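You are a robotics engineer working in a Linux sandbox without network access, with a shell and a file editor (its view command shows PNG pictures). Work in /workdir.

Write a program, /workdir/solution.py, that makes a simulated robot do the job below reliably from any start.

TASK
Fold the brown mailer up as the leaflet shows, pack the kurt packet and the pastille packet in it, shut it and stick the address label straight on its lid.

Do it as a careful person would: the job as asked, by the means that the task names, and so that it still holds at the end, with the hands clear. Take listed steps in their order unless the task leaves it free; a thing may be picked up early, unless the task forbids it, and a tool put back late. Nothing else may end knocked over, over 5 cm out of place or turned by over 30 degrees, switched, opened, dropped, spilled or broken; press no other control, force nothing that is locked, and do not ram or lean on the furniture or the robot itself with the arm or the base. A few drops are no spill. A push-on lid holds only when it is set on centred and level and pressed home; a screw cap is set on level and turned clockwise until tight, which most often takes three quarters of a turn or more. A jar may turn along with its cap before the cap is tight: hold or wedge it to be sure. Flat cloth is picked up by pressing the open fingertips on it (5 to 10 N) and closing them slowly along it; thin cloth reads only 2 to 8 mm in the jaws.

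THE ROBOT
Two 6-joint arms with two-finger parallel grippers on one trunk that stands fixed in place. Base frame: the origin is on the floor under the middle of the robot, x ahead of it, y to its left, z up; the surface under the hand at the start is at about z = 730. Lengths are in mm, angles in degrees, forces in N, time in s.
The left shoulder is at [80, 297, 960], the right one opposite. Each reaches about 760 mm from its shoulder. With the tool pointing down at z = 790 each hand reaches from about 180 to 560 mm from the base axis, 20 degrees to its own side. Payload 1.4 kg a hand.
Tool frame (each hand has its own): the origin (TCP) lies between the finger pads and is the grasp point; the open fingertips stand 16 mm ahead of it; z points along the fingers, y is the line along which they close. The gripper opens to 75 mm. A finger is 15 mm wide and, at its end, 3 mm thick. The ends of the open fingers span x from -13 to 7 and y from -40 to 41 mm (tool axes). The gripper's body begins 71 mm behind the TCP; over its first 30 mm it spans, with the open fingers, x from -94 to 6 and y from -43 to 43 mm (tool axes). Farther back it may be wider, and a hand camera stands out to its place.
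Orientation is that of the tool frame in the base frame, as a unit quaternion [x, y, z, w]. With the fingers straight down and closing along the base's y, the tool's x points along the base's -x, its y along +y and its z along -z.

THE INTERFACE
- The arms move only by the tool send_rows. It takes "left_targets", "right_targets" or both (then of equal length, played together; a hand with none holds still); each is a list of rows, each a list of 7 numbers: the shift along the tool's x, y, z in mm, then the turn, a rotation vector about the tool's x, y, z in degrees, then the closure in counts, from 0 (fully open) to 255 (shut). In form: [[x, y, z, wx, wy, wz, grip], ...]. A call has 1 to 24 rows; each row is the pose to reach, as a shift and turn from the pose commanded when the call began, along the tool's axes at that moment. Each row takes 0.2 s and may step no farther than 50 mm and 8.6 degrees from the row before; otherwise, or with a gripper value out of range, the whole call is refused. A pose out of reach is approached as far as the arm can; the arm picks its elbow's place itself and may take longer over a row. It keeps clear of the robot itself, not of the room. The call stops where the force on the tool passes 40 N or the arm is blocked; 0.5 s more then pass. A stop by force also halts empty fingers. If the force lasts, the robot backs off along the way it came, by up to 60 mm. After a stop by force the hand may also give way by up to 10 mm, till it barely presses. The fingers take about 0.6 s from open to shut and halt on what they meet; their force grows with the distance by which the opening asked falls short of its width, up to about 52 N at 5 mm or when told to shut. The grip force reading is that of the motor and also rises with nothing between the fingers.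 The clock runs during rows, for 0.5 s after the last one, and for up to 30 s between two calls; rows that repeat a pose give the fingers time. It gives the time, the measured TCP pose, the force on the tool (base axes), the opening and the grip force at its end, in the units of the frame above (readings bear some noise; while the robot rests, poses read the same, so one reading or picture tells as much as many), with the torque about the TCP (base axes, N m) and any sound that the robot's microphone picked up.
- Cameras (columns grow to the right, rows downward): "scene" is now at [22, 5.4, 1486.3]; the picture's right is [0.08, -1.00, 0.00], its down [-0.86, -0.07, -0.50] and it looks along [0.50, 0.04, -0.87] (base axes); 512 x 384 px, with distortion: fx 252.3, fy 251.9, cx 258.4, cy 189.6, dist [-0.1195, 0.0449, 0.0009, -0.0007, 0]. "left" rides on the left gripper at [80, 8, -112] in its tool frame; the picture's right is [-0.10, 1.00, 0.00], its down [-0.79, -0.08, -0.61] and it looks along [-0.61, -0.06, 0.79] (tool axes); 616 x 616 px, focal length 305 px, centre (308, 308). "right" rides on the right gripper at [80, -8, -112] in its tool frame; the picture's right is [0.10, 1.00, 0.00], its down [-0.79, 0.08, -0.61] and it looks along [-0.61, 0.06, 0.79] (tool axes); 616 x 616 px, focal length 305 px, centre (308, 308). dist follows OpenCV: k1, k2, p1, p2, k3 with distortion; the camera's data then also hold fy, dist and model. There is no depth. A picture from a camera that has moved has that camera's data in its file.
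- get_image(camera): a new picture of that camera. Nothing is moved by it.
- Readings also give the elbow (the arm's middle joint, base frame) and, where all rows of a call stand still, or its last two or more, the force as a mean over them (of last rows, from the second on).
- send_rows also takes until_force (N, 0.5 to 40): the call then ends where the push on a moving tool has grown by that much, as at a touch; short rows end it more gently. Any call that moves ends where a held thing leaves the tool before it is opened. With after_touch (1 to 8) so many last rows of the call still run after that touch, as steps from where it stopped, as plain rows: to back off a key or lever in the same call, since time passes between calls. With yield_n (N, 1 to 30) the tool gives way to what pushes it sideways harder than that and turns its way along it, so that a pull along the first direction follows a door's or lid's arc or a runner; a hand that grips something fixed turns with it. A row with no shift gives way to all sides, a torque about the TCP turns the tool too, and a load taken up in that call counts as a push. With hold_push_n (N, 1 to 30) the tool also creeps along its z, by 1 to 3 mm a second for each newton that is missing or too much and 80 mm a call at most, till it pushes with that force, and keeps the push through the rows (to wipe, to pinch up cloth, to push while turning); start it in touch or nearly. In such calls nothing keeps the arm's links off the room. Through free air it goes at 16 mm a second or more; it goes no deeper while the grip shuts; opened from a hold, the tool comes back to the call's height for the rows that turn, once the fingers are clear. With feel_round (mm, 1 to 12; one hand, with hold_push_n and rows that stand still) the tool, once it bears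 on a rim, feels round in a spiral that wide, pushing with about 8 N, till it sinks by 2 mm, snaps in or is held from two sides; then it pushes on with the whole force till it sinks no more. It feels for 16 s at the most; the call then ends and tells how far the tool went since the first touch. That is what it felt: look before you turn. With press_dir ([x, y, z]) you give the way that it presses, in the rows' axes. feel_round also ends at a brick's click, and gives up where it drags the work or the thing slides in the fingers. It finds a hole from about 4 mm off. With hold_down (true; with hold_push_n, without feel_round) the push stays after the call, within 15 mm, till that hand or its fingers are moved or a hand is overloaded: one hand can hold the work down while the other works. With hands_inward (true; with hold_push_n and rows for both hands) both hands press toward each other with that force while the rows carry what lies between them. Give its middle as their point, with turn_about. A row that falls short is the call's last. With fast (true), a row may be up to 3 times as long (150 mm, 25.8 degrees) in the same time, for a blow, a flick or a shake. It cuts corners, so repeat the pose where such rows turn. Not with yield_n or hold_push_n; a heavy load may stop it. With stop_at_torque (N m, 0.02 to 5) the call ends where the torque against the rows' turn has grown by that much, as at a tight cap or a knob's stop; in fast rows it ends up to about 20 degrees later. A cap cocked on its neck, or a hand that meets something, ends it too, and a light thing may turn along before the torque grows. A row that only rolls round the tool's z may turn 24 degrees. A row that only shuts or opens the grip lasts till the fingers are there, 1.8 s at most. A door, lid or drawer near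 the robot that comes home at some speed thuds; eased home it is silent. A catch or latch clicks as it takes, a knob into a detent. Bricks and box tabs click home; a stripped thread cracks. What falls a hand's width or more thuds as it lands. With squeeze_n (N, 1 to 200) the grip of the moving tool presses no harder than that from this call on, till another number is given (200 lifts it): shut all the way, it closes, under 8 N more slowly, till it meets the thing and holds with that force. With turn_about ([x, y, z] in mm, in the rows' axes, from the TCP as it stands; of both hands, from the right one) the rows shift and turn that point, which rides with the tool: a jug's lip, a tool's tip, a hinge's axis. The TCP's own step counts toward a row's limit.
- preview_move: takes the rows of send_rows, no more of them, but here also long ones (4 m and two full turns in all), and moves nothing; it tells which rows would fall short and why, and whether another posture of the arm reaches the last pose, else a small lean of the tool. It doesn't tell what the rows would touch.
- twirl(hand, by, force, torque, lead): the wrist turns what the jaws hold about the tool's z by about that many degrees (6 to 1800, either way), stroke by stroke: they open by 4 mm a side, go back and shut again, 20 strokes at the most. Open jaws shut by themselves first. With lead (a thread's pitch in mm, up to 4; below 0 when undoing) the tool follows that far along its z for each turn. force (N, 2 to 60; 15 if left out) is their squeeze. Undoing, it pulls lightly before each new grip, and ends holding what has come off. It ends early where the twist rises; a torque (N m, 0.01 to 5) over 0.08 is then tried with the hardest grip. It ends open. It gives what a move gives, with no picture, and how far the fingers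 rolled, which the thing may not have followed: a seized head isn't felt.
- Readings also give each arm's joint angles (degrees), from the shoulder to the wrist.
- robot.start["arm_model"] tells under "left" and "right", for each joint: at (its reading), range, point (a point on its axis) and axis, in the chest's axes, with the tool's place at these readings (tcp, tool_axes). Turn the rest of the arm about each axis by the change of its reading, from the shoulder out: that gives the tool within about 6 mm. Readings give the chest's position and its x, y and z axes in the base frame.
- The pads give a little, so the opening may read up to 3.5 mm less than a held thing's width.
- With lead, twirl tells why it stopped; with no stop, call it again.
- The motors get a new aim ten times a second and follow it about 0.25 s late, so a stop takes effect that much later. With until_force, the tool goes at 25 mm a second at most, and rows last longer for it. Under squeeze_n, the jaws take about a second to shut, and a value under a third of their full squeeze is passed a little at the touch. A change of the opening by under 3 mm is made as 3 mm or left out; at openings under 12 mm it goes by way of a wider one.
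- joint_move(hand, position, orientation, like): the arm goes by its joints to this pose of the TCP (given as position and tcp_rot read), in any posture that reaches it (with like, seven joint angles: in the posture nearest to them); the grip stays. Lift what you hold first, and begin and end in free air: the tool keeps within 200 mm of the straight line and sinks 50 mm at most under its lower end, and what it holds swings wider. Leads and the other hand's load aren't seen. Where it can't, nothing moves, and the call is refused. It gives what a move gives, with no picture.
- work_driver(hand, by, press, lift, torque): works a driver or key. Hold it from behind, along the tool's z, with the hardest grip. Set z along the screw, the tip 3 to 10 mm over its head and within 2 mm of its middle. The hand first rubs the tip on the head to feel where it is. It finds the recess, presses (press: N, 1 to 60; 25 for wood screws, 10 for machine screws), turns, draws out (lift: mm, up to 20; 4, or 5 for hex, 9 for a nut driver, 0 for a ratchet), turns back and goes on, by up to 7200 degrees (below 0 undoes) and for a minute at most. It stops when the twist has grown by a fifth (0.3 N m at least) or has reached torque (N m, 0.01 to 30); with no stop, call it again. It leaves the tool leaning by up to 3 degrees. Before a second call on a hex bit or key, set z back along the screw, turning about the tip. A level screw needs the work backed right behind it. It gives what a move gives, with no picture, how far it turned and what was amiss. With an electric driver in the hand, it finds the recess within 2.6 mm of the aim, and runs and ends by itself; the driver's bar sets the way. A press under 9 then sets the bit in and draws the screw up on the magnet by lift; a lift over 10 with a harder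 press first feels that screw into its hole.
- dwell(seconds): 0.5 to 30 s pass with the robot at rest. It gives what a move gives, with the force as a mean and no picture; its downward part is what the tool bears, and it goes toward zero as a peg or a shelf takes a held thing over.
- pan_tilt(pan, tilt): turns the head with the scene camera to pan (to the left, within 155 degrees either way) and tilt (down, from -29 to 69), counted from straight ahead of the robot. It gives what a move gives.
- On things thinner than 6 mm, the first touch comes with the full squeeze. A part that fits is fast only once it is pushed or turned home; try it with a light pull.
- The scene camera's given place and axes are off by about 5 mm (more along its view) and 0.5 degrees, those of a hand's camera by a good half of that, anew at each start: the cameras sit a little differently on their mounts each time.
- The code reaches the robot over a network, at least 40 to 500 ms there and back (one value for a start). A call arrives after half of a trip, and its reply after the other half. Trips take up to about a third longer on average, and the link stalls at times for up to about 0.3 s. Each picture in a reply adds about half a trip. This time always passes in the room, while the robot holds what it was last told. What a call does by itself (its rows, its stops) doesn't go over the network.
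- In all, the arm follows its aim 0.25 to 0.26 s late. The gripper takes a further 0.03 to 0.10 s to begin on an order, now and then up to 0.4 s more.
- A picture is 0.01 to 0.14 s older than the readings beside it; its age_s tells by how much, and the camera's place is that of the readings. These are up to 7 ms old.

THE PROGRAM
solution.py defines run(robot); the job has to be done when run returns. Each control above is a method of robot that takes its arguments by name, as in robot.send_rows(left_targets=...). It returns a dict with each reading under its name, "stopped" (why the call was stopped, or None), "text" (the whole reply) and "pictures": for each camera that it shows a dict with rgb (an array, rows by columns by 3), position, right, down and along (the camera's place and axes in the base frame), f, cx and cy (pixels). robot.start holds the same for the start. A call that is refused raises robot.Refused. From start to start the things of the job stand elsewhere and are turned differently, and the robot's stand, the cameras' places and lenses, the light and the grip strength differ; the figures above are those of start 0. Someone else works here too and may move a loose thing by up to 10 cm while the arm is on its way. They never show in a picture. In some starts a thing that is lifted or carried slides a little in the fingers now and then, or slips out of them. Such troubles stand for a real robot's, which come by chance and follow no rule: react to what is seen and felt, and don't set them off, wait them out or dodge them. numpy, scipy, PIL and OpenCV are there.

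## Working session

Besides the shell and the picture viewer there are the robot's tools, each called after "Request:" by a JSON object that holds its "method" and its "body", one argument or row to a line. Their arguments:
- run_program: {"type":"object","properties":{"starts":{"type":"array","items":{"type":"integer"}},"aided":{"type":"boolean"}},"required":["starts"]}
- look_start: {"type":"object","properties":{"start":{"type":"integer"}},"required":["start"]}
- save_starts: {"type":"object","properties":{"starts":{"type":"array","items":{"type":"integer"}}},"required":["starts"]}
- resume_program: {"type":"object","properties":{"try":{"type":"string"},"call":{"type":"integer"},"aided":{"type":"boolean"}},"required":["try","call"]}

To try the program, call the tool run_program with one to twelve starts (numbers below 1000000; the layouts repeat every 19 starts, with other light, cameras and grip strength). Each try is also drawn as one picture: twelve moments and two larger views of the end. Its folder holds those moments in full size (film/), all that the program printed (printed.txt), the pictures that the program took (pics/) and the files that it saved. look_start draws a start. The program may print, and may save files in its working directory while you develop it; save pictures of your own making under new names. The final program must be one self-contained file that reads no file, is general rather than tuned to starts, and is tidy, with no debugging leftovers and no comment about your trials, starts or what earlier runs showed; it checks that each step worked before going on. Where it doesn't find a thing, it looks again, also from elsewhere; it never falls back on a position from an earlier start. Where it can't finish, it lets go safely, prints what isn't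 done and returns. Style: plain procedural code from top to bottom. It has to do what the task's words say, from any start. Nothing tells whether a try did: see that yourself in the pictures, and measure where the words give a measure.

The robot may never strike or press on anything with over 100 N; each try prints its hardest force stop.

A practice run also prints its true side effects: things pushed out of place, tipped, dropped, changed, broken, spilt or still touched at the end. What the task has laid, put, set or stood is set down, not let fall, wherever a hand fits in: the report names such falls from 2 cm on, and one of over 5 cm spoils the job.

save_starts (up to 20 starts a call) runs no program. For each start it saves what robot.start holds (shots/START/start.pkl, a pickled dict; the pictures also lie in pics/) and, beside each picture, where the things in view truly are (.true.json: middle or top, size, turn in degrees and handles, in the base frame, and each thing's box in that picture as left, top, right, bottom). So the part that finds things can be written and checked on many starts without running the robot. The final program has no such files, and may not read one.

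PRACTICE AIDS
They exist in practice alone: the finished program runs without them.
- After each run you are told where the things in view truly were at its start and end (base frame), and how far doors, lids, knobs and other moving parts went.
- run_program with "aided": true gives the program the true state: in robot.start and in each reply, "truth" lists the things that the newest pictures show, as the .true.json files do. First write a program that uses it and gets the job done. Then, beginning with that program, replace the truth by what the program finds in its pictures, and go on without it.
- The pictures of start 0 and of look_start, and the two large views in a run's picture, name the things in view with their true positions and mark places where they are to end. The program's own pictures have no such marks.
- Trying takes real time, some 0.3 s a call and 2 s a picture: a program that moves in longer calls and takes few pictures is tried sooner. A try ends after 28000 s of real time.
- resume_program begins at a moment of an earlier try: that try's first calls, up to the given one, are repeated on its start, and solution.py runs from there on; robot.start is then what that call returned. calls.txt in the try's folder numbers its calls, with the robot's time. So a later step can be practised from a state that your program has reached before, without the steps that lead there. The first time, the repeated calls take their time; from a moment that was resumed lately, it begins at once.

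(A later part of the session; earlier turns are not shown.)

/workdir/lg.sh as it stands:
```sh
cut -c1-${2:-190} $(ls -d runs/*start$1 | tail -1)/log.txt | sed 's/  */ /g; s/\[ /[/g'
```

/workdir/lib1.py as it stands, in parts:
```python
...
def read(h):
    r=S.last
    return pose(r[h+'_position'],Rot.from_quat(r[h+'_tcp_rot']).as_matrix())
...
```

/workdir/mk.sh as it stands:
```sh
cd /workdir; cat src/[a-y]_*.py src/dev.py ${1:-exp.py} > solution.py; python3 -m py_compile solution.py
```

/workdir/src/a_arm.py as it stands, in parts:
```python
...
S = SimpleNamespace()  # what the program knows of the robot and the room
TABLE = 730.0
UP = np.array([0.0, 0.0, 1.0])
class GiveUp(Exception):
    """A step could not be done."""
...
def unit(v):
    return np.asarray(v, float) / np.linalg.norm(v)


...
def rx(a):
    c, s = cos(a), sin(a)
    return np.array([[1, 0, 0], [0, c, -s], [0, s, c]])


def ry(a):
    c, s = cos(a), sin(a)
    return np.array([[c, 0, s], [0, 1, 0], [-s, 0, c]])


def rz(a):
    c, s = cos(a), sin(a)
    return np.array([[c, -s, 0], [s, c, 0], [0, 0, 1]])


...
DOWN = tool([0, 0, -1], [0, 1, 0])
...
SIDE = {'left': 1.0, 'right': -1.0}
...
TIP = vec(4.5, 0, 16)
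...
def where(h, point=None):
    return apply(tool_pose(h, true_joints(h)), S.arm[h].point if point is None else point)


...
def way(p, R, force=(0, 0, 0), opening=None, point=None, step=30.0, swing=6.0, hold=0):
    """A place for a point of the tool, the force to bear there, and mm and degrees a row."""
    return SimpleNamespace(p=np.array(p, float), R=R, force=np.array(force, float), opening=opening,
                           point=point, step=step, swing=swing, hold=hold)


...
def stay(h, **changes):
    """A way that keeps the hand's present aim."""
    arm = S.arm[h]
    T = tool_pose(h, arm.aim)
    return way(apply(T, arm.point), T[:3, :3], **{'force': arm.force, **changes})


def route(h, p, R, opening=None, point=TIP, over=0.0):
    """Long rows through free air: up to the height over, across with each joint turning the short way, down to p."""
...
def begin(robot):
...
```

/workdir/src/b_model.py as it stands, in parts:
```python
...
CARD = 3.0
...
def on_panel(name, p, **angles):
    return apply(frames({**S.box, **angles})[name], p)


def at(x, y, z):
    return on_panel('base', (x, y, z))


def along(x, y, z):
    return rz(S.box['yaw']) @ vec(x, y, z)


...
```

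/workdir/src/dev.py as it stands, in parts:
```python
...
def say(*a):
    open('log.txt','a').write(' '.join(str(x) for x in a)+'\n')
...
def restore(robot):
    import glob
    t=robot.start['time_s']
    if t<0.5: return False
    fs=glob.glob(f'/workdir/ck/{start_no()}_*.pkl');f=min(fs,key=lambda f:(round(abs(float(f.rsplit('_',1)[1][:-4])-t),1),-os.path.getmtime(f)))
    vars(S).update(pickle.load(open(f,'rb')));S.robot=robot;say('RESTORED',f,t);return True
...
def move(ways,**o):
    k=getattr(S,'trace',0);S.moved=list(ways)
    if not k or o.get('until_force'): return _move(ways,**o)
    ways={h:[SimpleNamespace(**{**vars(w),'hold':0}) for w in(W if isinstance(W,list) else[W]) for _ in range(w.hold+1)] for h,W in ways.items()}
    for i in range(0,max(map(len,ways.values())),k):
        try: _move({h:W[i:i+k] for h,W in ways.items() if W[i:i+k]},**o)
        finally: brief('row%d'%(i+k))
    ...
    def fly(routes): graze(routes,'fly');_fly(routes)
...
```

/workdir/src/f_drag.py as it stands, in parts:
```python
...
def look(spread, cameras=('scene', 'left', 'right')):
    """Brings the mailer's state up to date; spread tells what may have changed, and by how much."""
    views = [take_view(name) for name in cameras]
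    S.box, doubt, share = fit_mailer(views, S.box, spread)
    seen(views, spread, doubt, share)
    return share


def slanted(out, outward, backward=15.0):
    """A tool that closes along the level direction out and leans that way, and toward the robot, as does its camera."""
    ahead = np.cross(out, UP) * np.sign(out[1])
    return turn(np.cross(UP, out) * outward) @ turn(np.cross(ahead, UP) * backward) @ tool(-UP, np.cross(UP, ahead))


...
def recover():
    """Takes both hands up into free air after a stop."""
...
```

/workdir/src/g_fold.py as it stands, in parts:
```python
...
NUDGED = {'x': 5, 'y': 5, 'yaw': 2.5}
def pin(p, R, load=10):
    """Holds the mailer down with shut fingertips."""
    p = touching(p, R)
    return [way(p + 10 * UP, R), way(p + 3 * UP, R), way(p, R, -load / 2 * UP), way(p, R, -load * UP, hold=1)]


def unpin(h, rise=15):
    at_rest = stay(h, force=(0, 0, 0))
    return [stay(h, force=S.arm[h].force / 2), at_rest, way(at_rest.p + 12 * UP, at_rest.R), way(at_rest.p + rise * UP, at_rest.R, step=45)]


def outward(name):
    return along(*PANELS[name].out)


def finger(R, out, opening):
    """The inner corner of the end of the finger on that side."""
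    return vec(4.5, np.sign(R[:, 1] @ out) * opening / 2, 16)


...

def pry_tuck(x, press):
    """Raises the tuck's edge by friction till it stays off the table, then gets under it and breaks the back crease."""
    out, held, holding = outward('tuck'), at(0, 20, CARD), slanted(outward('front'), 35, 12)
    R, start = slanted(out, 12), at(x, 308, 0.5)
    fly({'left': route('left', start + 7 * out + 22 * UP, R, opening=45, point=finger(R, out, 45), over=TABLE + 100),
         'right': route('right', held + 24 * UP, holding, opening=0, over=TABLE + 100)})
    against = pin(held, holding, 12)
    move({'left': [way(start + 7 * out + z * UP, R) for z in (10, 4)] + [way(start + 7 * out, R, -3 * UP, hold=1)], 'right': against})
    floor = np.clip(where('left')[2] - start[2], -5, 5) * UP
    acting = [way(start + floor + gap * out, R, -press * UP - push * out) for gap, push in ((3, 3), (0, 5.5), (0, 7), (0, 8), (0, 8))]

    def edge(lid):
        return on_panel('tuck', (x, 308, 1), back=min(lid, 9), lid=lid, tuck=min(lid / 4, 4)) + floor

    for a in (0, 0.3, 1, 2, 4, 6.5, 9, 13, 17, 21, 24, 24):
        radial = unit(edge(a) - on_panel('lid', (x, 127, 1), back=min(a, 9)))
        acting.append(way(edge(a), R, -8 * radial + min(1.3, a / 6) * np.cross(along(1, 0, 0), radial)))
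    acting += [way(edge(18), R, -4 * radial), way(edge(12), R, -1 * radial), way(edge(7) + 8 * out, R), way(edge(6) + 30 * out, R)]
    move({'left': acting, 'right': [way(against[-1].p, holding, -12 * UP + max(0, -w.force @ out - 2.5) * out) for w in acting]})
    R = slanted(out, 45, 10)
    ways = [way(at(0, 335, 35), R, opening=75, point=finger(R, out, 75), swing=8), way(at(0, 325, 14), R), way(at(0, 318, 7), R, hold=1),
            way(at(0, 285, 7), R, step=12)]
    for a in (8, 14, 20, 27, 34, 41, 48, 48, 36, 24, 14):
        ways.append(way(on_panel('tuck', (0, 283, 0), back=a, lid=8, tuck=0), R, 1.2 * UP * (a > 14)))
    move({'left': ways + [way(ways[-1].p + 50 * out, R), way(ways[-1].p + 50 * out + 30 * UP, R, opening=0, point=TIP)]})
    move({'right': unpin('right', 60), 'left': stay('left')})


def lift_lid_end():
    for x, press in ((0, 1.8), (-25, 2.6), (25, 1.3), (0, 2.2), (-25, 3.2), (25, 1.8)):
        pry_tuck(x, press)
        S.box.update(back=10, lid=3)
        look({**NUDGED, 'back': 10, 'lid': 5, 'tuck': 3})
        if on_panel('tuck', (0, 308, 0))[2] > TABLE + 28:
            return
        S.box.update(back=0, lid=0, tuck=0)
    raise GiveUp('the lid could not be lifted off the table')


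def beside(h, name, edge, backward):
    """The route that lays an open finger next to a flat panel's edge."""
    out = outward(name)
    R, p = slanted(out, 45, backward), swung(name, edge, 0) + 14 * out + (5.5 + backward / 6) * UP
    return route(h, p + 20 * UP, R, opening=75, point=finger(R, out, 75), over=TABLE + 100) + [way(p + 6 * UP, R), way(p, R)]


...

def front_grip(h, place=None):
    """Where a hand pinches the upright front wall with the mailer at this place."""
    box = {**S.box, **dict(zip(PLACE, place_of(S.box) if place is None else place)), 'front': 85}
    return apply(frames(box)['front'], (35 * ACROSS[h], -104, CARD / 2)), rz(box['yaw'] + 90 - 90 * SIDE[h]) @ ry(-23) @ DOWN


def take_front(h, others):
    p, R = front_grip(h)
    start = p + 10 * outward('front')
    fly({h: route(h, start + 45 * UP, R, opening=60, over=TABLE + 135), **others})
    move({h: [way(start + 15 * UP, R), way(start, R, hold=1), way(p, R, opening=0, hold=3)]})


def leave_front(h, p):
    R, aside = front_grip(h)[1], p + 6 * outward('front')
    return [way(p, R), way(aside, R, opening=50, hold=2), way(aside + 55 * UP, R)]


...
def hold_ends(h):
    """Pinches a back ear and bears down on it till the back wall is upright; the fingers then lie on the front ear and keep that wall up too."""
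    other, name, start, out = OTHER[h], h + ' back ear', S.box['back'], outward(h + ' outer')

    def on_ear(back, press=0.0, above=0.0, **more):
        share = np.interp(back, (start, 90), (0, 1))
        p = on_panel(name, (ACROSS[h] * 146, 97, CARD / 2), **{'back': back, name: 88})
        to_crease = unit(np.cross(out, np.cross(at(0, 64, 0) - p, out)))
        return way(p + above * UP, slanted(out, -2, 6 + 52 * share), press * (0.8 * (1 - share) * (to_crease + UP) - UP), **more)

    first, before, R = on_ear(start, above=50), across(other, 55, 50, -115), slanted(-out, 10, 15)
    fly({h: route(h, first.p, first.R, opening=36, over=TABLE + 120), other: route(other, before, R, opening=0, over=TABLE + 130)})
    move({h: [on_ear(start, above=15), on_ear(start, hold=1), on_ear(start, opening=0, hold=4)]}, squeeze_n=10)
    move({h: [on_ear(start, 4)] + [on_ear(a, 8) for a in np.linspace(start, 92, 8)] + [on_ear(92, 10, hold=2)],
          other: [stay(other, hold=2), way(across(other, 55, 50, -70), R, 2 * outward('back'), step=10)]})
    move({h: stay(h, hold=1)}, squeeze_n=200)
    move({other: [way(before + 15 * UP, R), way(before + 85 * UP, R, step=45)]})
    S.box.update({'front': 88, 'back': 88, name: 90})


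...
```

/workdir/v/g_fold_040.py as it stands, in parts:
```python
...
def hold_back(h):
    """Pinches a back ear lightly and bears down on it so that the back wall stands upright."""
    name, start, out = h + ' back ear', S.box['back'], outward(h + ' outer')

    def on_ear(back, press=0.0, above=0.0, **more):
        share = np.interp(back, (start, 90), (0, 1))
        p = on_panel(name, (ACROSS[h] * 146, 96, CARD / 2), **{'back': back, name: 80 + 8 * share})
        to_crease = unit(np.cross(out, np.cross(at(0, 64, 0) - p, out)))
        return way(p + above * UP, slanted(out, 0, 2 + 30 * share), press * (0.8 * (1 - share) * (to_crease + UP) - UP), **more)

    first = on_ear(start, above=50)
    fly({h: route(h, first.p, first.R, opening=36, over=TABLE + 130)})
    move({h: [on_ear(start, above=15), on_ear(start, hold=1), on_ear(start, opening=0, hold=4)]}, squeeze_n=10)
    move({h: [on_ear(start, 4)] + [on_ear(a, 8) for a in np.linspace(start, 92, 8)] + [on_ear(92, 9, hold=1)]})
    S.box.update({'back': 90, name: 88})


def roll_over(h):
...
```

Request:
{"method": "resume_program", "body": {
  "try": "runs/045_start24",
  "call": 151,
  "aided": true
}}

```text
start 24: the program ran to its end; ended at 302 s after 23 calls; force stops 0; side effects: kp box right front ear is still touched; kp box left front ear is still touched; kp box right back ear is still touched; picture: runs/049_start24/film.png
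truly, at the start (base frame, mm): brown mailer middle [429.0, 91.0, 731.0], turned -55.0 degrees; kurt packet middle [376.0, 366.0, 740.0], turned 24.0 degrees; brown mailer inside top [432.0, 94.0, 733.0], turned -55.0 degrees; pastille packet middle [571.0, 498.0, 739.0], turned 169.0 degrees; address label middle [495.0, -280.0, 805.0], turned -128.0 degrees; brown mailer left inner wall middle [314.0, 254.0, 731.0], turned to 0.0 degrees (shut 90.0, open 0.0); brown mailer left wall top middle [334.0, 226.0, 731.0], turned to 0.0 degrees (shut 90.0, open 0.0); brown mailer left outer wall middle [354.0, 198.0, 731.0], turned to 0.0 degrees (shut 90.0, open 0.0); brown mailer left front ear middle [280.0, 138.0, 731.0], turned to -0.0 degrees (shut 90.0, open 0.0); brown mailer front wall middle [351.0, 37.0, 731.0], turned to 0.0 degrees (shut 90.0, open 0.0); brown mailer left back ear middle [434.0, 247.0, 731.0], turned to 0.0 degrees (shut 90.0, open 0.0); brown mailer right front ear middle [423.0, -64.0, 731.0], turned to -0.0 degrees (shut 90.0, open 0.0); brown mailer left lid wing middle [521.0, 292.0, 731.0], turned to 0.0 degrees (shut 90.0, open 0.0); brown mailer back wall middle [507.0, 147.0, 731.0], turned to -0.0 degrees (shut 90.0, open 0.0); brown mailer right outer wall middle [503.0, -15.0, 731.0], turned to 0.0 degrees (shut 90.0, open 0.0); brown mailer right wall top middle [524.0, -43.0, 731.0], turned to 0.0 degrees (shut 90.0, open 0.0)
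truly, at the end (base frame, mm): brown mailer middle [439.0, 14.0, 731.0], turned -95.0 degrees; kurt packet middle [346.0, 416.0, 740.0], turned 22.0 degrees; brown mailer inside top [443.0, 13.0, 733.0], turned -95.0 degrees; address label middle [495.0, -280.0, 805.0], turned -128.0 degrees; brown mailer left front ear middle [412.0, 113.0, 761.0], turned to 86.9 degrees (shut 90.0, open 0.0); brown mailer right back ear middle [468.0, -85.0, 764.0], turned to 87.9 degrees (shut 90.0, open 0.0); brown mailer right outer wall middle [428.0, -111.0, 749.0], turned to 32.8 degrees (shut 90.0, open 0.0); brown mailer right front ear middle [396.0, -79.0, 761.0], turned to 88.1 degrees (shut 90.0, open 0.0); brown mailer left outer wall middle [450.0, 142.0, 740.0], turned to 16.4 degrees (shut 90.0, open 0.0); brown mailer right wall top middle [426.0, -140.0, 768.0], turned to 2.1 degrees (shut 90.0, open 0.0); brown mailer right inner wall middle [425.0, -147.0, 800.0], turned to 47.6 degrees (shut 90.0, open 0.0); brown mailer left wall top middle [452.0, 175.0, 751.0], turned to 5.4 degrees (shut 90.0, open 0.0); brown mailer left back ear middle [484.0, 107.0, 764.0], turned to 86.0 degrees (shut 90.0, open 0.0); brown mailer left inner wall middle [453.0, 181.0, 783.0], turned to 63.6 degrees (shut 90.0, open 0.0); brown mailer front wall middle [376.0, 19.0, 763.0], turned to 91.1 degrees (shut 90.0, open 0.0); brown mailer right lid wing middle [501.0, -102.0, 858.0], turned to 0.3 degrees (shut 90.0, open 0.0)
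truly, parts that move: brown mailer left inner wall turns from 90 (shut) to 0 (open) degrees: 0 at the start, 0 to 119.1 on the way, 63.6 at the end; brown mailer left wall top turns from 90 (shut) to 0 (open) degrees: 0 at the start, 0 to 15.8 on the way, 5.4 at the end; brown mailer left outer wall turns from 90 (shut) to 0 (open) degrees: 0 at the start, 0 to 27.2 on the way, 16.4 at the end; brown mailer left front ear turns from 90 (shut) to 0 (open) degrees: -0 at the start, -0 to 110.8 on the way, 86.9 at the end; brown mailer front wall turns from 90 (shut) to 0 (open) degrees: 0 at the start, 0 to 91.1 on the way, 91.1 at the end; brown mailer left back ear turns from 90 (shut) to 0 (open) degrees: 0 at the start, 0 to 86 on the way, 86 at the end; brown mailer right front ear turns from 90 (shut) to 0 (open) degrees: -0 at the start, -0 to 88.2 on the way, 88.1 at the end; brown mailer left lid wing turns from 90 (shut) to 0 (open) degrees: 0 at the start, 0 to 0 on the way, 0 at the end
```

```bash
cd /workdir; sh lg.sh 24 200 | sed 's/aim//g; s/ row[0-9]*//' | tail -72
```

```text
RESTORED /workdir/ck/24_270.2.pkl 270.2
 t276.4 r [97 61 62] off[-1 1 -1] w3 box [6 4 2] -0 B37 F70 beR90 feL73 feR86 iR48 lid1 oL27 oR33 tR2
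 t277.4 r [97 61 62] off[-1 1 -1] w3 box [6 4 2] -0 B37 F70 beR90 feL73 feR86 iR48 lid1 oL27 oR33 tR2
 t280.5 r [97 29 51] off[1 4 0] w3 l [-55 -70 50] off[-3 0 4] w0 box [7 15 1] -4 B68 F88 beL86 beR89 feL72 feR86 iR48 oL14 oR33 tR2
 t282.7 r [97 12 33] off[2 6 4] w3 l [-55 -70 50] off[-1 4 4] w0 box [8 15 1] -5 B86 F91 beL86 beR88 feL72 feR88 iR48 oL5 oR33 tR2
 t283.7 r [97 12 33] off[2 6 5] w2 box [8 15 1] -5 B86 F91 beL86 beR88 feL72 feR88 iR48 oL5 oR33 tR2
 t285.1 l [-55 -115 135] off[7 11 8] w0 box [8 15 1] -5 B86 F91 beL86 beR88 feL72 feR88 iR48 lid1 oR33 tR2
CHECKPOINT hold 285.1
 {beR88, oR33, feR88, tR2, iR48, B86, F91, lid1, feL72, beL86}
 t288.8 l [-173 -10 62] off[2 -5 0] w56 r [97 12 33] off[1 6 4] w2 box [8 15 1] -5 B86 feL72 iL47 oL5 tL6
 t289.8 l [-122 -10 75] off[-2 -3 -3] w56 r [97 12 33] off[1 6 5] w2 box [8 15 1] -5 beL86 feL72 iL108 oL6 tL16
 t290.8 l [-87 -10 72] off[6 -8 0] w56 r [97 12 33] off[1 6 5] w2 box [8 15 1] -5 beL86 feL88 iL119 oL6 tL10
 t291.8 l [-74 -10 70] off[11 -5 5] w56 r [97 12 33] off[1 6 5] w2 box [8 15 1] -5 F91 beL86 feL111 iL66 oL16
 t293.2 l [-74 -10 63] off[2 -8 -6] w52 r [97 12 33] off[1 6 5] w2 box [8 15 1] -5 F91 beL86 feL91 iL64 oL16 tL6
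 t295.1 l [-78 -10 56] off[-4 -15 -12] w46 r [97 12 33] off[1 6 5] w2 box [8 15 1] -5 F91 beL86 feL83 iL64 oL16 tL6
 t296.3 l [-80 -10 46] off[-2 -20 -17] w43 r [97 12 33] off[1 6 5] w2 box [8 15 1] -5 F91 beL86 feL83 iL64 oL16 tL6
 t297.4 l [-83 -10 36] off[-4 -20 -17] w35 r [97 12 33] off[1 6 5] w2 box [8 15 1] -5 F91 beL86 feL83 iL64 oL16 tL6
 t298.4 l [-88 -10 26] off[-1 -17 -12] w23 r [97 12 33] off[1 6 5] w2 box [8 15 1] -5 F91 beL86 feL84 iL64 oL16 tL5
 t299.4 l [-93 -10 22] off[-4 -15 -9] w2 r [97 12 33] off[2 5 4] w2 box [8 15 1] -5 F91 beL86 feL87 iL64 oL16 tL5
 t300.4 l [-93 -10 22] off[-4 -16 -9] w2 r [97 12 33] off[2 5 4] w2 box [8 15 1] -5 F91 beL86 feL87 iL64 oL16 tL5
 t301.3 l [-93 -10 22] off[-4 -15 -9] w2 r [97 12 33] off[2 5 4] w2 box [8 15 1] -5 F91 beL86 feL87 iL64 oL16 tL5
 LOOK 13 t301 share 0.75 x 436±0.1(439) y 16±0.4(14) yaw -94±0.1(-95) left outer 15±0.2(16) left top 18±0.6(5)
CHECKPOINT rollL 301.3
 {feL87, beR88, oR33, feR88, oL16, tR2, iR48, tL5, beL86, iL64, F91}
```

```bash
cd /workdir; python3 - <<'E'
s=open('src/g_fold.py').read()
a=s.index("    first, before, R = on_ear");b=s.index("    S.box.update({'front': 88, 'back': 88")
s=s[:a]+'''    first = on_ear(start, above=50)
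    take_front(other, {h: route(h, first.p, first.R, opening=36, over=TABLE + 120)}, 91)
    move({h: [on_ear(start, above=15), on_ear(start, hold=1), on_ear(start, opening=0, hold=4)], other: stay(other, force=-3 * UP)}, squeeze_n=10)
    move({h: [on_ear(start, 4)] + [on_ear(a, 8) for a in np.linspace(start, 92, 8)] + [on_ear(92, 10, hold=2)]})
    move({h: stay(h, hold=1), other: stay(other)}, squeeze_n=200)
    move({other: leave_front(other, stay(other).p, 0)})
'''+s[b:]
s=s.replace("def front_grip(h, place=None):","def front_grip(h, place=None, angle=85):").replace("'front': 85}","'front': angle}")
s=s.replace("rz(box['yaw'] + 90 - 90 * SIDE[h]) @ ry(-23) @ DOWN","rz(box['yaw']) @ rx(85 - angle) @ rz(90 - 90 * SIDE[h]) @ ry(-23) @ DOWN")
s=s.replace("def take_front(h, others):\n    p, R = front_grip(h)","def take_front(h, others, angle=85):\n    p, R = front_grip(h, angle=angle)")
s=s.replace("""def leave_front(h, p):
    R, aside = front_grip(h)[1], p + 6 * outward('front')""","""def leave_front(h, p, spring=6):
    R, aside = stay(h).R, p + spring * outward('front')""")
open('src/g_fold.py','w').write(s)
e=open('exp.py').read()
e=e.replace("TRACE={","TRACE={'lift':2,").replace("STOP={}","STOP={41:'lift'}")
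open('exp.py','w').write(e)
E
grep -n "def front_grip" -A5 src/g_fold.py; sh mk.sh; N=30 python3 v/mock.py 24 270.2 | uniq | cut -c1-150 | grep -v done
cat > /tmp/exp_pry.py <<'E'
def work():
    S.trace=2;S.slip=0
    move0=move
    pry_tuck(0,1.8)
def run(robot):
    begin(robot);restore(robot)
    try: work()
    except GiveUp as e: say('GAVE UP',e)
E
sh mk.sh /tmp/exp_pry.py
```

```text
171:def front_grip(h, place=None, angle=85):
172-    """Where a hand pinches the upright front wall with the mailer at this place."""
173-    box = {**S.box, **dict(zip(PLACE, place_of(S.box) if place is None else place)), 'front': angle}
174-    return apply(frames(box)['front'], (35 * ACROSS[h], -104, CARD / 2)), rz(box['yaw']) @ rx(85 - angle) @ rz(90 - 90 * SIDE[h]) @ ry(-23) @ DOWN
175-
176-
  GRAZE move t293 left 3 row 1 ball 6 left inner
  GRAZE move t294 left -7 row 1 ball 6 left inner
  GRAZE move t295 left -3 row 0 ball 6 left inner
mock ok: 34 s, 22 calls, 3 pictures
```

Request:
{"method": "resume_program", "body": {
  "try": "runs/041_start41",
  "call": 42,
  "aided": true
}}

```text
start 41: the program ran to its end; ended at 95 s after 26 calls; force stops 0; side effects: none; picture: runs/050_start41/film.png
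truly, at the start (base frame, mm): brown mailer middle [503.0, -78.0, 731.0], turned 48.0 degrees; kurt packet middle [394.0, 370.0, 740.0], turned 1.0 degrees; brown mailer inside top [500.0, -76.0, 733.0], turned 48.0 degrees; pastille packet middle [515.0, 479.0, 739.0], turned -69.0 degrees; address label middle [405.0, -359.0, 805.0], turned -104.0 degrees; brown mailer tuck flap middle [297.0, 110.0, 731.0], turned to -0.0 degrees (shut 90.0, open 0.0); label feeder middle [437.0, -367.0, 767.0], turned -104.0 degrees; brown mailer lid middle [364.0, 50.0, 731.0], turned to -0.0 degrees (shut 90.0, open 0.0); brown mailer right lid wing middle [437.0, 132.0, 731.0], turned to 0.0 degrees (shut 90.0, open 0.0); brown mailer left lid wing middle [288.0, -31.0, 731.0], turned to 0.0 degrees (shut 90.0, open 0.0); brown mailer back wall middle [433.0, -14.0, 731.0], turned to -0.0 degrees (shut 90.0, open 0.0); brown mailer left inner wall middle [369.0, -225.0, 731.0], turned to 0.0 degrees (shut 90.0, open 0.0); brown mailer right back ear middle [517.0, 76.0, 731.0], turned to 0.0 degrees (shut 90.0, open 0.0); brown mailer left wall top middle [392.0, -200.0, 731.0], turned to 0.0 degrees (shut 90.0, open 0.0); brown mailer left back ear middle [350.0, -106.0, 731.0], turned to 0.0 degrees (shut 90.0, open 0.0); brown mailer left front ear middle [489.0, -233.0, 731.0], turned to -0.0 degrees (shut 90.0, open 0.0)
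truly, at the end (base frame, mm): brown mailer middle [428.0, -19.0, 732.0], turned 0.0 degrees; kurt packet middle [391.0, 416.0, 740.0], turned 1.0 degrees; brown mailer inside top [428.0, -15.0, 733.0], turned 0.0 degrees; pastille packet middle [515.0, 479.0, 739.0], turned -69.0 degrees; brown mailer tuck flap middle [427.0, 250.0, 799.0], turned to 1.4 degrees (shut 90.0, open 0.0); brown mailer back wall middle [428.0, 76.0, 738.0], turned to 12.5 degrees (shut 90.0, open 0.0); brown mailer front wall middle [428.0, -114.0, 732.0], turned to 0.1 degrees (shut 90.0, open 0.0); brown mailer right outer wall middle [558.0, -19.0, 732.0], turned to 0.1 degrees (shut 90.0, open 0.0); brown mailer right back ear middle [551.0, 75.0, 738.0], turned to 0.4 degrees (shut 90.0, open 0.0); brown mailer left outer wall middle [298.0, -19.0, 732.0], turned to 0.0 degrees (shut 90.0, open 0.0); brown mailer left back ear middle [304.0, 74.0, 738.0], turned to 0.3 degrees (shut 90.0, open 0.0); brown mailer right wall top middle [593.0, -19.0, 732.0], turned to -0.0 degrees (shut 90.0, open 0.0); brown mailer lid middle [428.0, 165.0, 767.0], turned to 7.8 degrees (shut 90.0, open 0.0); brown mailer right front ear middle [552.0, -113.0, 732.0], turned to 0.5 degrees (shut 90.0, open 0.0); brown mailer left front ear middle [305.0, -114.0, 732.0], turned to 0.2 degrees (shut 90.0, open 0.0); brown mailer left wall top middle [263.0, -19.0, 732.0], turned to -0.1 degrees (shut 90.0, open 0.0)
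truly, parts that move: brown mailer tuck flap turns from 90 (shut) to 0 (open) degrees: -0 at the start, -0 to 6.1 on the way, 1.4 at the end; brown mailer lid turns from 90 (shut) to 0 (open) degrees: -0 at the start, -0 to 22.4 on the way, 7.8 at the end; brown mailer right lid wing turns from 90 (shut) to 0 (open) degrees: 0 at the start, 0 to 0.2 on the way, 0.2 at the end; brown mailer left lid wing turns from 90 (shut) to 0 (open) degrees: 0 at the start, 0 to 0.2 on the way, 0.2 at the end; brown mailer back wall turns from 90 (shut) to 0 (open) degrees: -0 at the start, -0 to 36.8 on the way, 12.5 at the end; brown mailer left inner wall turns from 90 (shut) to 0 (open) degrees: 0 at the start, 0 to 0 on the way, -0 at the end; brown mailer right back ear turns from 90 (shut) to 0 (open) degrees: 0 at the start, 0 to 0.5 on the way, 0.4 at the end; brown mailer left wall top turns from 90 (shut) to 0 (open) degrees: 0 at the start, -0.1 to 0 on the way, -0.1 at the end
```

```bash
cd /workdir; sh lg.sh 41 200 | sed 's/aim//g; s/ row[0-9]*//' | head -20
```

```text
RESTORED /workdir/ck/41_64.2.pkl 64.2
 t67.3 l [0 315 4] off[-2 0 0] w45 r [0 20 9] off[-5 0 0] w0 box [4 -4 1] -1 
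 t68.3 l [0 315 0] off[-2 0 0] w44 r [0 20 6] off[-4 0 3] w0 box [4 -4 1] -1 
 t69.1 l [0 315 0] off[-2 0 0] w44 r [0 20 6] off[-4 0 3] w0 box [4 -4 1] -1 
 t70.2 l [0 308 0] off[-2 5 0] w45 r [0 20 6] off[-4 1 2] w0 box [4 -4 1] -1 
 t71.2 l [0 308 0] off[-2 -5 1] w45 r [0 20 6] off[-4 1 3] w0 box [4 -3 1] -1 
 t72.2 l [0 308 1] off[-2 -5 0] w45 r [0 20 6] off[-4 1 3] w0 box [4 -3 1] -1 
 t73.2 l [0 308 9] off[-2 -5 -1] w45 r [0 20 6] off[-4 1 3] w0 box [4 -3 1] -1 
 t74.3 l [0 306 32] off[-1 -5 0] w45 r [0 20 6] off[-4 1 3] w0 box [4 -3 1] -1 B4 lid5
 t75.3 l [0 298 69] off[0 -6 1] w45 r [0 20 6] off[-4 1 3] w0 box [4 -3 1] -1 B8 lid11 tuck4
 t76.3 l [0 287 94] off[1 -5 0] w45 r [0 20 6] off[-4 1 3] w0 box [4 -3 1] -1 B10 lid15 tuck6
 t77.5 l [0 276 113] off[1 -5 0] w45 r [0 20 6] off[-4 1 3] w0 box [4 -3 1] -1 B10 lid22 tuck6
 t78.7 l [0 286 96] off[-3 -7 -5] w45 r [0 20 6] off[-4 1 3] w0 box [4 -3 1] -1 lid2
 t79.7 l [0 310 54] off[-5 -6 -2] w45 r [0 20 6] off[-4 1 3] w0 box [4 -3 1] -1 lid4
 t80.5 l [0 333 47] off[0 -2 -1] w45 r [0 20 6] off[-4 1 3] w0 box [4 -3 1] -1 lid4
 t82.3 l [0 325 14] off[-3 2 -1] w75 box [4 -3 1] -1 lid4
 t83.4 l [0 318 7] off[1 0 1] w75 box [4 -3 1] -1 lid4
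 t85.0 l [0 277 52] off[2 0 0] w75 box [4 -3 1] -1 B6 lid13
 t86.0 l [0 262 95] off[4 -1 1] w75 box [4 -3 1] -1 B13 lid19 tuck3
 t87.0 l [0 233 140] off[4 -1 0] w75 box [4 -3 1] -1 B23 lid22 tuck3
```

```bash
cd /workdir; python3 - <<'E'
s=open('src/g_fold.py').read()
a=s.index('def pry_tuck');b=s.index('def beside')
s=s[:a]+'''def pry_tuck(x, press):
    """Raises the tuck's edge by friction, far enough for it to stay off the table; False if the finger lost the edge."""
    out, held, holding = outward('tuck'), at(0, 20, CARD), slanted(outward('front'), 35, 12)
    R, start = slanted(out, 12), at(x, 308, 0.5)
    fly({'left': route('left', start + 7 * out + 22 * UP, R, opening=45, point=finger(R, out, 45), over=TABLE + 100),
         'right': route('right', held + 24 * UP, holding, opening=0, over=TABLE + 100)})
    against = pin(held, holding, 12)
    move({'left': [way(start + 7 * out + z * UP, R) for z in (10, 4)] + [way(start + 7 * out, R, -3 * UP, hold=2)], 'right': against})
    floor = np.clip(where('left')[2] - start[2], -5, 5) * UP
    acting = [way(start + floor + gap * out, R, -press * UP - push * out)
              for gap, push in ((4, 2), (2, 3.5), (0, 4.5), (0, 5.5), (0, 6.3), (0, 7), (0, 7.5), (0, 8), (0, 8), (0, 8))]

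    def edge(lid):
        return on_panel('tuck', (x, 308, 1), back=min(lid, 9), lid=lid, tuck=min(lid / 4, 4)) + floor

    for a in (0, 0, 0.15, 0.3, 0.6, 1, 1.4, 2, 2.7, 3.5, 4.5, 5.5, 6.5, 7.7, 9, 11, 13, 15, 17, 19, 21, 23, 24, 24):
        radial = unit(edge(a) - on_panel('lid', (x, 127, 1), back=min(a, 9)))
        acting.append(way(edge(a), R, -8 * radial + min(1.3, a / 6) * np.cross(along(1, 0, 0), radial)))
    move({'left': acting, 'right': [way(against[-1].p, holding, -12 * UP + max(0, -w.force @ out - 2.5) * out) for w in acting]})
    overrun = (edge(24) - where('left')) @ radial;say('  overrun',overrun.round())
    move({'left': [way(edge(18), R, -4 * radial), way(edge(12), R, -1 * radial), way(edge(7) + 8 * out, R), way(edge(6) + 30 * out, R)],
          'right': [way(against[-1].p, holding, -12 * UP + push * out) for push in (1, 0)]})
    return overrun < 20


def break_back():
    """Gets a finger under the raised tuck and lifts it till the back wall's crease gives."""
    out = outward('tuck')
    R = slanted(out, 45, 10)
    ways = [way(at(0, 335, 35), R, opening=75, point=finger(R, out, 75), swing=8), way(at(0, 325, 14), R), way(at(0, 318, 7), R, hold=1),
            way(at(0, 285, 7), R, step=12)]
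    for a in (8, 14, 20, 27, 34, 41, 48, 48, 36, 24, 14):
        ways.append(way(on_panel('tuck', (0, 283, 0), back=a, lid=8, tuck=0), R, 1.2 * UP * (a > 14)))
    move({'left': ways + [way(ways[-1].p + 50 * out, R), way(ways[-1].p + 50 * out + 30 * UP, R, opening=0, point=TIP)]})
    S.box.update(back=11, lid=5)


def tuck_height():
    move({'right': unpin('right', 60), 'left': stay('left')})
    look({**NUDGED, 'back': 6, 'lid': 4, 'tuck': 2})
    return on_panel('tuck', (0, 308, 0))[2] - TABLE


def lift_lid_end():
    for x, press in ((0, 1.8), (-25, 2.6), (25, 1.3), (0, 2.2), (-25, 3.2), (25, 1.8)):
        S.box.update(back=0, lid=0, tuck=0)
        try:
            if not pry_tuck(x, press):
                if tuck_height() < 12:
                    continue
                move({'right': pin(at(0, 20, CARD), stay('right').R, 12)})
            break_back()
        except Stopped:
            recover()
            continue
        if tuck_height() > 28:
            return
    raise GiveUp('the lid could not be lifted off the table')


'''+s[b:]
open('src/g_fold.py','w').write(s)
e=open('exp.py').read()
e=e.replace("'lift':2,'front':12,'earsR':4,'hold':6,'rollL':2","'hold':12,'rollL':3").replace("STOP={41:'lift'}","STOP={}")
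open('exp.py','w').write(e)
E
sh mk.sh; N=30 python3 v/mock.py 41 | uniq | cut -c1-150; cat exp.py | tail -14
```

```text
GRAZE ---- done ready 42.0
GAVE UP the lid could not be lifted off the table
mock ok: 137 s, 51 calls, 38 pictures
STEPS=[('ready',get_ready),('lift',lift_lid_end),('front',s_front),('stand',s_stand),('back',s_back),('carry',s_carry),('earsR',lambda:ears('right')),('sideR',lambda:side('right')),
 ('shift',s_shift),('earsL',lambda:ears('left')),('sideL',lambda:side('left')),('hold',lambda:hold_ends('right')),('rollL',lambda:s_roll('left'))]
TRACE={'hold':12,'rollL':3}
STOP={}
def work():
    for k,(name,f) in enumerate(STEPS):
        if k<getattr(S,'stage',0): continue
        S.trace=TRACE.get(name,0);S.only=None
        f();S.stage=k+1;checkpoint(name);say('   ',str(angles()).replace("'",'').replace(': ',''))
        if STOP.get(start_no())==name: return
def run(robot):
    begin(robot);restore(robot)
    try: work()
    except GiveUp as e: say('GAVE UP',e)
```

Request:
{"method": "run_program", "body": {
  "starts": [41,56,29],
  "aided": true
}}

```text
start 41: the program ran to its end; ended at 293 s after 166 calls; force stops 0; side effects: kp box right front ear is still touched; kp box right back ear is still touched; picture: runs/051_start41/film.png
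truly, at the start (base frame, mm): brown mailer middle [503.0, -78.0, 731.0], turned 48.0 degrees; kurt packet middle [394.0, 370.0, 740.0], turned 1.0 degrees; brown mailer inside top [500.0, -76.0, 733.0], turned 48.0 degrees; pastille packet middle [515.0, 479.0, 739.0], turned -69.0 degrees; address label middle [405.0, -359.0, 805.0], turned -104.0 degrees; brown mailer tuck flap middle [297.0, 110.0, 731.0], turned to -0.0 degrees (shut 90.0, open 0.0); label feeder middle [437.0, -367.0, 767.0], turned -104.0 degrees; brown mailer lid middle [364.0, 50.0, 731.0], turned to -0.0 degrees (shut 90.0, open 0.0); brown mailer right lid wing middle [437.0, 132.0, 731.0], turned to 0.0 degrees (shut 90.0, open 0.0); brown mailer left lid wing middle [288.0, -31.0, 731.0], turned to 0.0 degrees (shut 90.0, open 0.0); brown mailer back wall middle [433.0, -14.0, 731.0], turned to -0.0 degrees (shut 90.0, open 0.0); brown mailer left inner wall middle [369.0, -225.0, 731.0], turned to 0.0 degrees (shut 90.0, open 0.0); brown mailer right back ear middle [517.0, 76.0, 731.0], turned to 0.0 degrees (shut 90.0, open 0.0); brown mailer left wall top middle [392.0, -200.0, 731.0], turned to 0.0 degrees (shut 90.0, open 0.0); brown mailer left back ear middle [350.0, -106.0, 731.0], turned to 0.0 degrees (shut 90.0, open 0.0); brown mailer left front ear middle [489.0, -233.0, 731.0], turned to -0.0 degrees (shut 90.0, open 0.0)
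truly, at the end (base frame, mm): brown mailer middle [445.0, -37.0, 731.0], turned -91.0 degrees; brown mailer inside top [449.0, -37.0, 733.0], turned -91.0 degrees; brown mailer right back ear middle [481.0, -133.0, 763.0], turned to 90.2 degrees (shut 90.0, open 0.0); brown mailer right outer wall middle [444.0, -162.0, 749.0], turned to 34.5 degrees (shut 90.0, open 0.0); brown mailer right front ear middle [410.0, -132.0, 761.0], turned to 89.1 degrees (shut 90.0, open 0.0); brown mailer front wall middle [382.0, -37.0, 763.0], turned to 92.1 degrees (shut 90.0, open 0.0); brown mailer right wall top middle [443.0, -190.0, 769.0], turned to 2.4 degrees (shut 90.0, open 0.0); brown mailer left front ear middle [412.0, 59.0, 761.0], turned to 88.1 degrees (shut 90.0, open 0.0); brown mailer right inner wall middle [443.0, -197.0, 802.0], turned to 46.2 degrees (shut 90.0, open 0.0); brown mailer right lid wing middle [508.0, -149.0, 858.0], turned to 0.2 degrees (shut 90.0, open 0.0); brown mailer left outer wall middle [446.0, 87.0, 750.0], turned to 36.2 degrees (shut 90.0, open 0.0); brown mailer back wall middle [511.0, -38.0, 763.0], turned to 86.8 degrees (shut 90.0, open 0.0); brown mailer left back ear middle [483.0, 59.0, 763.0], turned to 86.1 degrees (shut 90.0, open 0.0); brown mailer left wall top middle [446.0, 115.0, 771.0], turned to 1.9 degrees (shut 90.0, open 0.0); brown mailer left inner wall middle [447.0, 120.0, 804.0], turned to 45.8 degrees (shut 90.0, open 0.0); brown mailer lid middle [510.0, -38.0, 857.0], turned to 5.6 degrees (shut 90.0, open 0.0)
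truly, parts that move: brown mailer tuck flap turns from 90 (shut) to 0 (open) degrees: -0 at the start, -0.9 to 6.4 on the way, -0.9 at the end; brown mailer lid turns from 90 (shut) to 0 (open) degrees: -0 at the start, -0.1 to 23.1 on the way, 5.6 at the end; brown mailer right lid wing turns from 90 (shut) to 0 (open) degrees: 0 at the start, 0 to 0.2 on the way, 0.2 at the end; brown mailer left lid wing turns from 90 (shut) to 0 (open) degrees: 0 at the start, 0 to 0.3 on the way, 0.2 at the end; brown mailer back wall turns from 90 (shut) to 0 (open) degrees: -0 at the start, -0 to 86.9 on the way, 86.8 at the end; brown mailer left inner wall turns from 90 (shut) to 0 (open) degrees: 0 at the start, 0 to 76 on the way, 45.8 at the end; brown mailer right back ear turns from 90 (shut) to 0 (open) degrees: 0 at the start, 0 to 92.7 on the way, 90.2 at the end; brown mailer left wall top turns from 90 (shut) to 0 (open) degrees: 0 at the start, -0.1 to 4 on the way, 1.9 at the end

start 56: the program ran to its end; ended at 313 s after 181 calls; force stops 0; side effects: kp box right front ear is still touched; kp box right back ear is still touched; kp box left side is still touched; kp box left inner is still touched; picture: runs/051_start56/film.png
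truly, at the start (base frame, mm): brown mailer middle [443.0, 67.0, 731.0], turned -123.0 degrees; kurt packet middle [291.0, 396.0, 740.0], turned -94.0 degrees; brown mailer inside top [446.0, 65.0, 733.0], turned -123.0 degrees; pastille packet middle [337.0, 253.0, 739.0], turned 94.0 degrees; address label middle [480.0, -373.0, 805.0], turned -71.0 degrees; brown mailer right front ear middle [296.0, 15.0, 731.0], turned to -0.0 degrees (shut 90.0, open 0.0); brown mailer right inner wall middle [333.0, -99.0, 731.0], turned to 0.0 degrees (shut 90.0, open 0.0); brown mailer right wall top middle [352.0, -71.0, 731.0], turned to 0.0 degrees (shut 90.0, open 0.0); brown mailer right outer wall middle [371.0, -42.0, 731.0], turned to 0.0 degrees (shut 90.0, open 0.0); brown mailer front wall middle [363.0, 119.0, 731.0], turned to 0.0 degrees (shut 90.0, open 0.0); brown mailer right back ear middle [453.0, -88.0, 731.0], turned to 0.0 degrees (shut 90.0, open 0.0); brown mailer left front ear middle [432.0, 222.0, 731.0], turned to -0.0 degrees (shut 90.0, open 0.0); brown mailer back wall middle [522.0, 14.0, 731.0], turned to -0.0 degrees (shut 90.0, open 0.0); brown mailer left outer wall middle [514.0, 175.0, 731.0], turned to 0.0 degrees (shut 90.0, open 0.0); brown mailer left wall top middle [533.0, 204.0, 731.0], turned to 0.0 degrees (shut 90.0, open 0.0); brown mailer right lid wing middle [541.0, -130.0, 731.0], turned to 0.0 degrees (shut 90.0, open 0.0)
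truly, at the end (base frame, mm): brown mailer middle [429.0, -34.0, 731.0], turned -90.0 degrees; brown mailer inside top [433.0, -34.0, 733.0], turned -90.0 degrees; brown mailer left front ear middle [394.0, 61.0, 761.0], turned to 89.9 degrees (shut 90.0, open 0.0); brown mailer left inner wall middle [429.0, 58.0, 767.0], turned to 122.4 degrees (shut 90.0, open 0.0); brown mailer left outer wall middle [429.0, 65.0, 763.0], turned to 90.5 degrees (shut 90.0, open 0.0); brown mailer right back ear middle [464.0, -127.0, 761.0], turned to 92.3 degrees (shut 90.0, open 0.0); brown mailer left wall top middle [429.0, 61.0, 796.0], turned to 57.1 degrees (shut 90.0, open 0.0); brown mailer right outer wall middle [429.0, -158.0, 750.0], turned to 34.8 degrees (shut 90.0, open 0.0); brown mailer right front ear middle [395.0, -127.0, 761.0], turned to 92.0 degrees (shut 90.0, open 0.0); brown mailer right wall top middle [429.0, -186.0, 770.0], turned to 3.4 degrees (shut 90.0, open 0.0); brown mailer right inner wall middle [429.0, -192.0, 803.0], turned to 45.9 degrees (shut 90.0, open 0.0); brown mailer right lid wing middle [491.0, -144.0, 858.0], turned to 0.2 degrees (shut 90.0, open 0.0); brown mailer front wall middle [366.0, -34.0, 763.0], turned to 91.4 degrees (shut 90.0, open 0.0); brown mailer back wall middle [492.0, -33.0, 763.0], turned to 91.0 degrees (shut 90.0, open 0.0); brown mailer left lid wing middle [491.0, 77.0, 858.0], turned to 0.2 degrees (shut 90.0, open 0.0); brown mailer lid middle [491.0, -33.0, 857.0], turned to -0.2 degrees (shut 90.0, open 0.0)
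truly, parts that move: brown mailer right front ear turns from 90 (shut) to 0 (open) degrees: -0 at the start, -1 to 92 on the way, 92 at the end; brown mailer right inner wall turns from 90 (shut) to 0 (open) degrees: 0 at the start, 0 to 74.2 on the way, 45.9 at the end; brown mailer right wall top turns from 90 (shut) to 0 (open) degrees: 0 at the start, 0 to 5.7 on the way, 3.4 at the end; brown mailer right outer wall turns from 90 (shut) to 0 (open) degrees: 0 at the start, -0.1 to 37.2 on the way, 34.8 at the end; brown mailer front wall turns from 90 (shut) to 0 (open) degrees: 0 at the start, 0 to 92.1 on the way, 91.4 at the end; brown mailer right back ear turns from 90 (shut) to 0 (open) degrees: 0 at the start, 0 to 92.4 on the way, 92.3 at the end; brown mailer left front ear turns from 90 (shut) to 0 (open) degrees: -0 at the start, -1 to 90.5 on the way, 89.9 at the end; brown mailer back wall turns from 90 (shut) to 0 (open) degrees: -0 at the start, -0.1 to 91.3 on the way, 91 at the end

start 29: the program ran to its end; ended at 214 s after 116 calls; force stops 1, the hardest at 40 N; side effects: kp box front is still touched; kp box right inner is still touched; picture: runs/051_start29/film.png
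truly, at the start (base frame, mm): brown mailer middle [356.0, 103.0, 731.0], turned -91.0 degrees; kurt packet middle [402.0, 444.0, 740.0], turned -34.0 degrees; brown mailer inside top [360.0, 103.0, 733.0], turned -91.0 degrees; pastille packet middle [514.0, 293.0, 739.0], turned 78.0 degrees; address label middle [439.0, -247.0, 805.0], turned -73.0 degrees; brown mailer left inner wall middle [360.0, 302.0, 731.0], turned to 0.0 degrees (shut 90.0, open 0.0); brown mailer right front ear middle [259.0, -19.0, 731.0], turned to -0.0 degrees (shut 90.0, open 0.0); brown mailer left wall top middle [359.0, 268.0, 731.0], turned to 0.0 degrees (shut 90.0, open 0.0); brown mailer left outer wall middle [359.0, 233.0, 731.0], turned to 0.0 degrees (shut 90.0, open 0.0); brown mailer right outer wall middle [353.0, -27.0, 731.0], turned to 0.0 degrees (shut 90.0, open 0.0); brown mailer front wall middle [260.0, 105.0, 731.0], turned to 0.0 degrees (shut 90.0, open 0.0); brown mailer right wall top middle [352.0, -62.0, 731.0], turned to 0.0 degrees (shut 90.0, open 0.0); brown mailer left front ear middle [264.0, 228.0, 731.0], turned to -0.0 degrees (shut 90.0, open 0.0); brown mailer right inner wall middle [351.0, -96.0, 731.0], turned to 0.0 degrees (shut 90.0, open 0.0); brown mailer left back ear middle [453.0, 224.0, 731.0], turned to 0.0 degrees (shut 90.0, open 0.0); brown mailer right back ear middle [447.0, -23.0, 731.0], turned to 0.0 degrees (shut 90.0, open 0.0)
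truly, at the end (base frame, mm): brown mailer middle [435.0, 168.0, 731.0], turned -89.0 degrees; kurt packet middle [383.0, 516.0, 740.0], turned -34.0 degrees; brown mailer inside top [439.0, 168.0, 733.0], turned -89.0 degrees; pastille packet middle [520.0, 501.0, 739.0], turned 78.0 degrees; address label middle [439.0, -247.0, 805.0], turned -73.0 degrees; brown mailer right inner wall middle [438.0, -28.0, 752.0], turned to 5.3 degrees (shut 90.0, open 0.0); brown mailer front wall middle [372.0, 167.0, 763.0], turned to 90.7 degrees (shut 90.0, open 0.0); brown mailer right wall top middle [437.0, 4.0, 741.0], turned to 5.6 degrees (shut 90.0, open 0.0); brown mailer right outer wall middle [437.0, 39.0, 736.0], turned to 8.3 degrees (shut 90.0, open 0.0); brown mailer left front ear middle [369.0, 291.0, 762.0], turned to -1.2 degrees (shut 90.0, open 0.0); brown mailer right front ear middle [401.0, 71.0, 761.0], turned to 86.2 degrees (shut 90.0, open 0.0); brown mailer left outer wall middle [433.0, 298.0, 732.0], turned to 0.8 degrees (shut 90.0, open 0.0); brown mailer right back ear middle [506.0, 72.0, 773.0], turned to 86.0 degrees (shut 90.0, open 0.0); brown mailer left wall top middle [433.0, 333.0, 732.0], turned to 0.0 degrees (shut 90.0, open 0.0); brown mailer back wall middle [524.0, 170.0, 751.0], turned to 38.9 degrees (shut 90.0, open 0.0); brown mailer left back ear middle [521.0, 293.0, 751.0], turned to 0.2 degrees (shut 90.0, open 0.0)
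truly, parts that move: brown mailer left inner wall turns from 90 (shut) to 0 (open) degrees: 0 at the start, 0 to 0 on the way, 0 at the end; brown mailer right front ear turns from 90 (shut) to 0 (open) degrees: -0 at the start, -1.4 to 86.4 on the way, 86.2 at the end; brown mailer left wall top turns from 90 (shut) to 0 (open) degrees: 0 at the start, 0 to 0.1 on the way, 0 at the end; brown mailer left outer wall turns from 90 (shut) to 0 (open) degrees: 0 at the start, 0 to 0.8 on the way, 0.8 at the end; brown mailer right outer wall turns from 90 (shut) to 0 (open) degrees: 0 at the start, 0 to 8.4 on the way, 8.3 at the end; brown mailer front wall turns from 90 (shut) to 0 (open) degrees: 0 at the start, 0 to 90.7 on the way, 90.7 at the end; brown mailer right wall top turns from 90 (shut) to 0 (open) degrees: 0 at the start, -0.6 to 5.6 on the way, 5.6 at the end; brown mailer left front ear turns from 90 (shut) to 0 (open) degrees: -0 at the start, -1.4 to 0.3 on the way, -1.2 at the end
```

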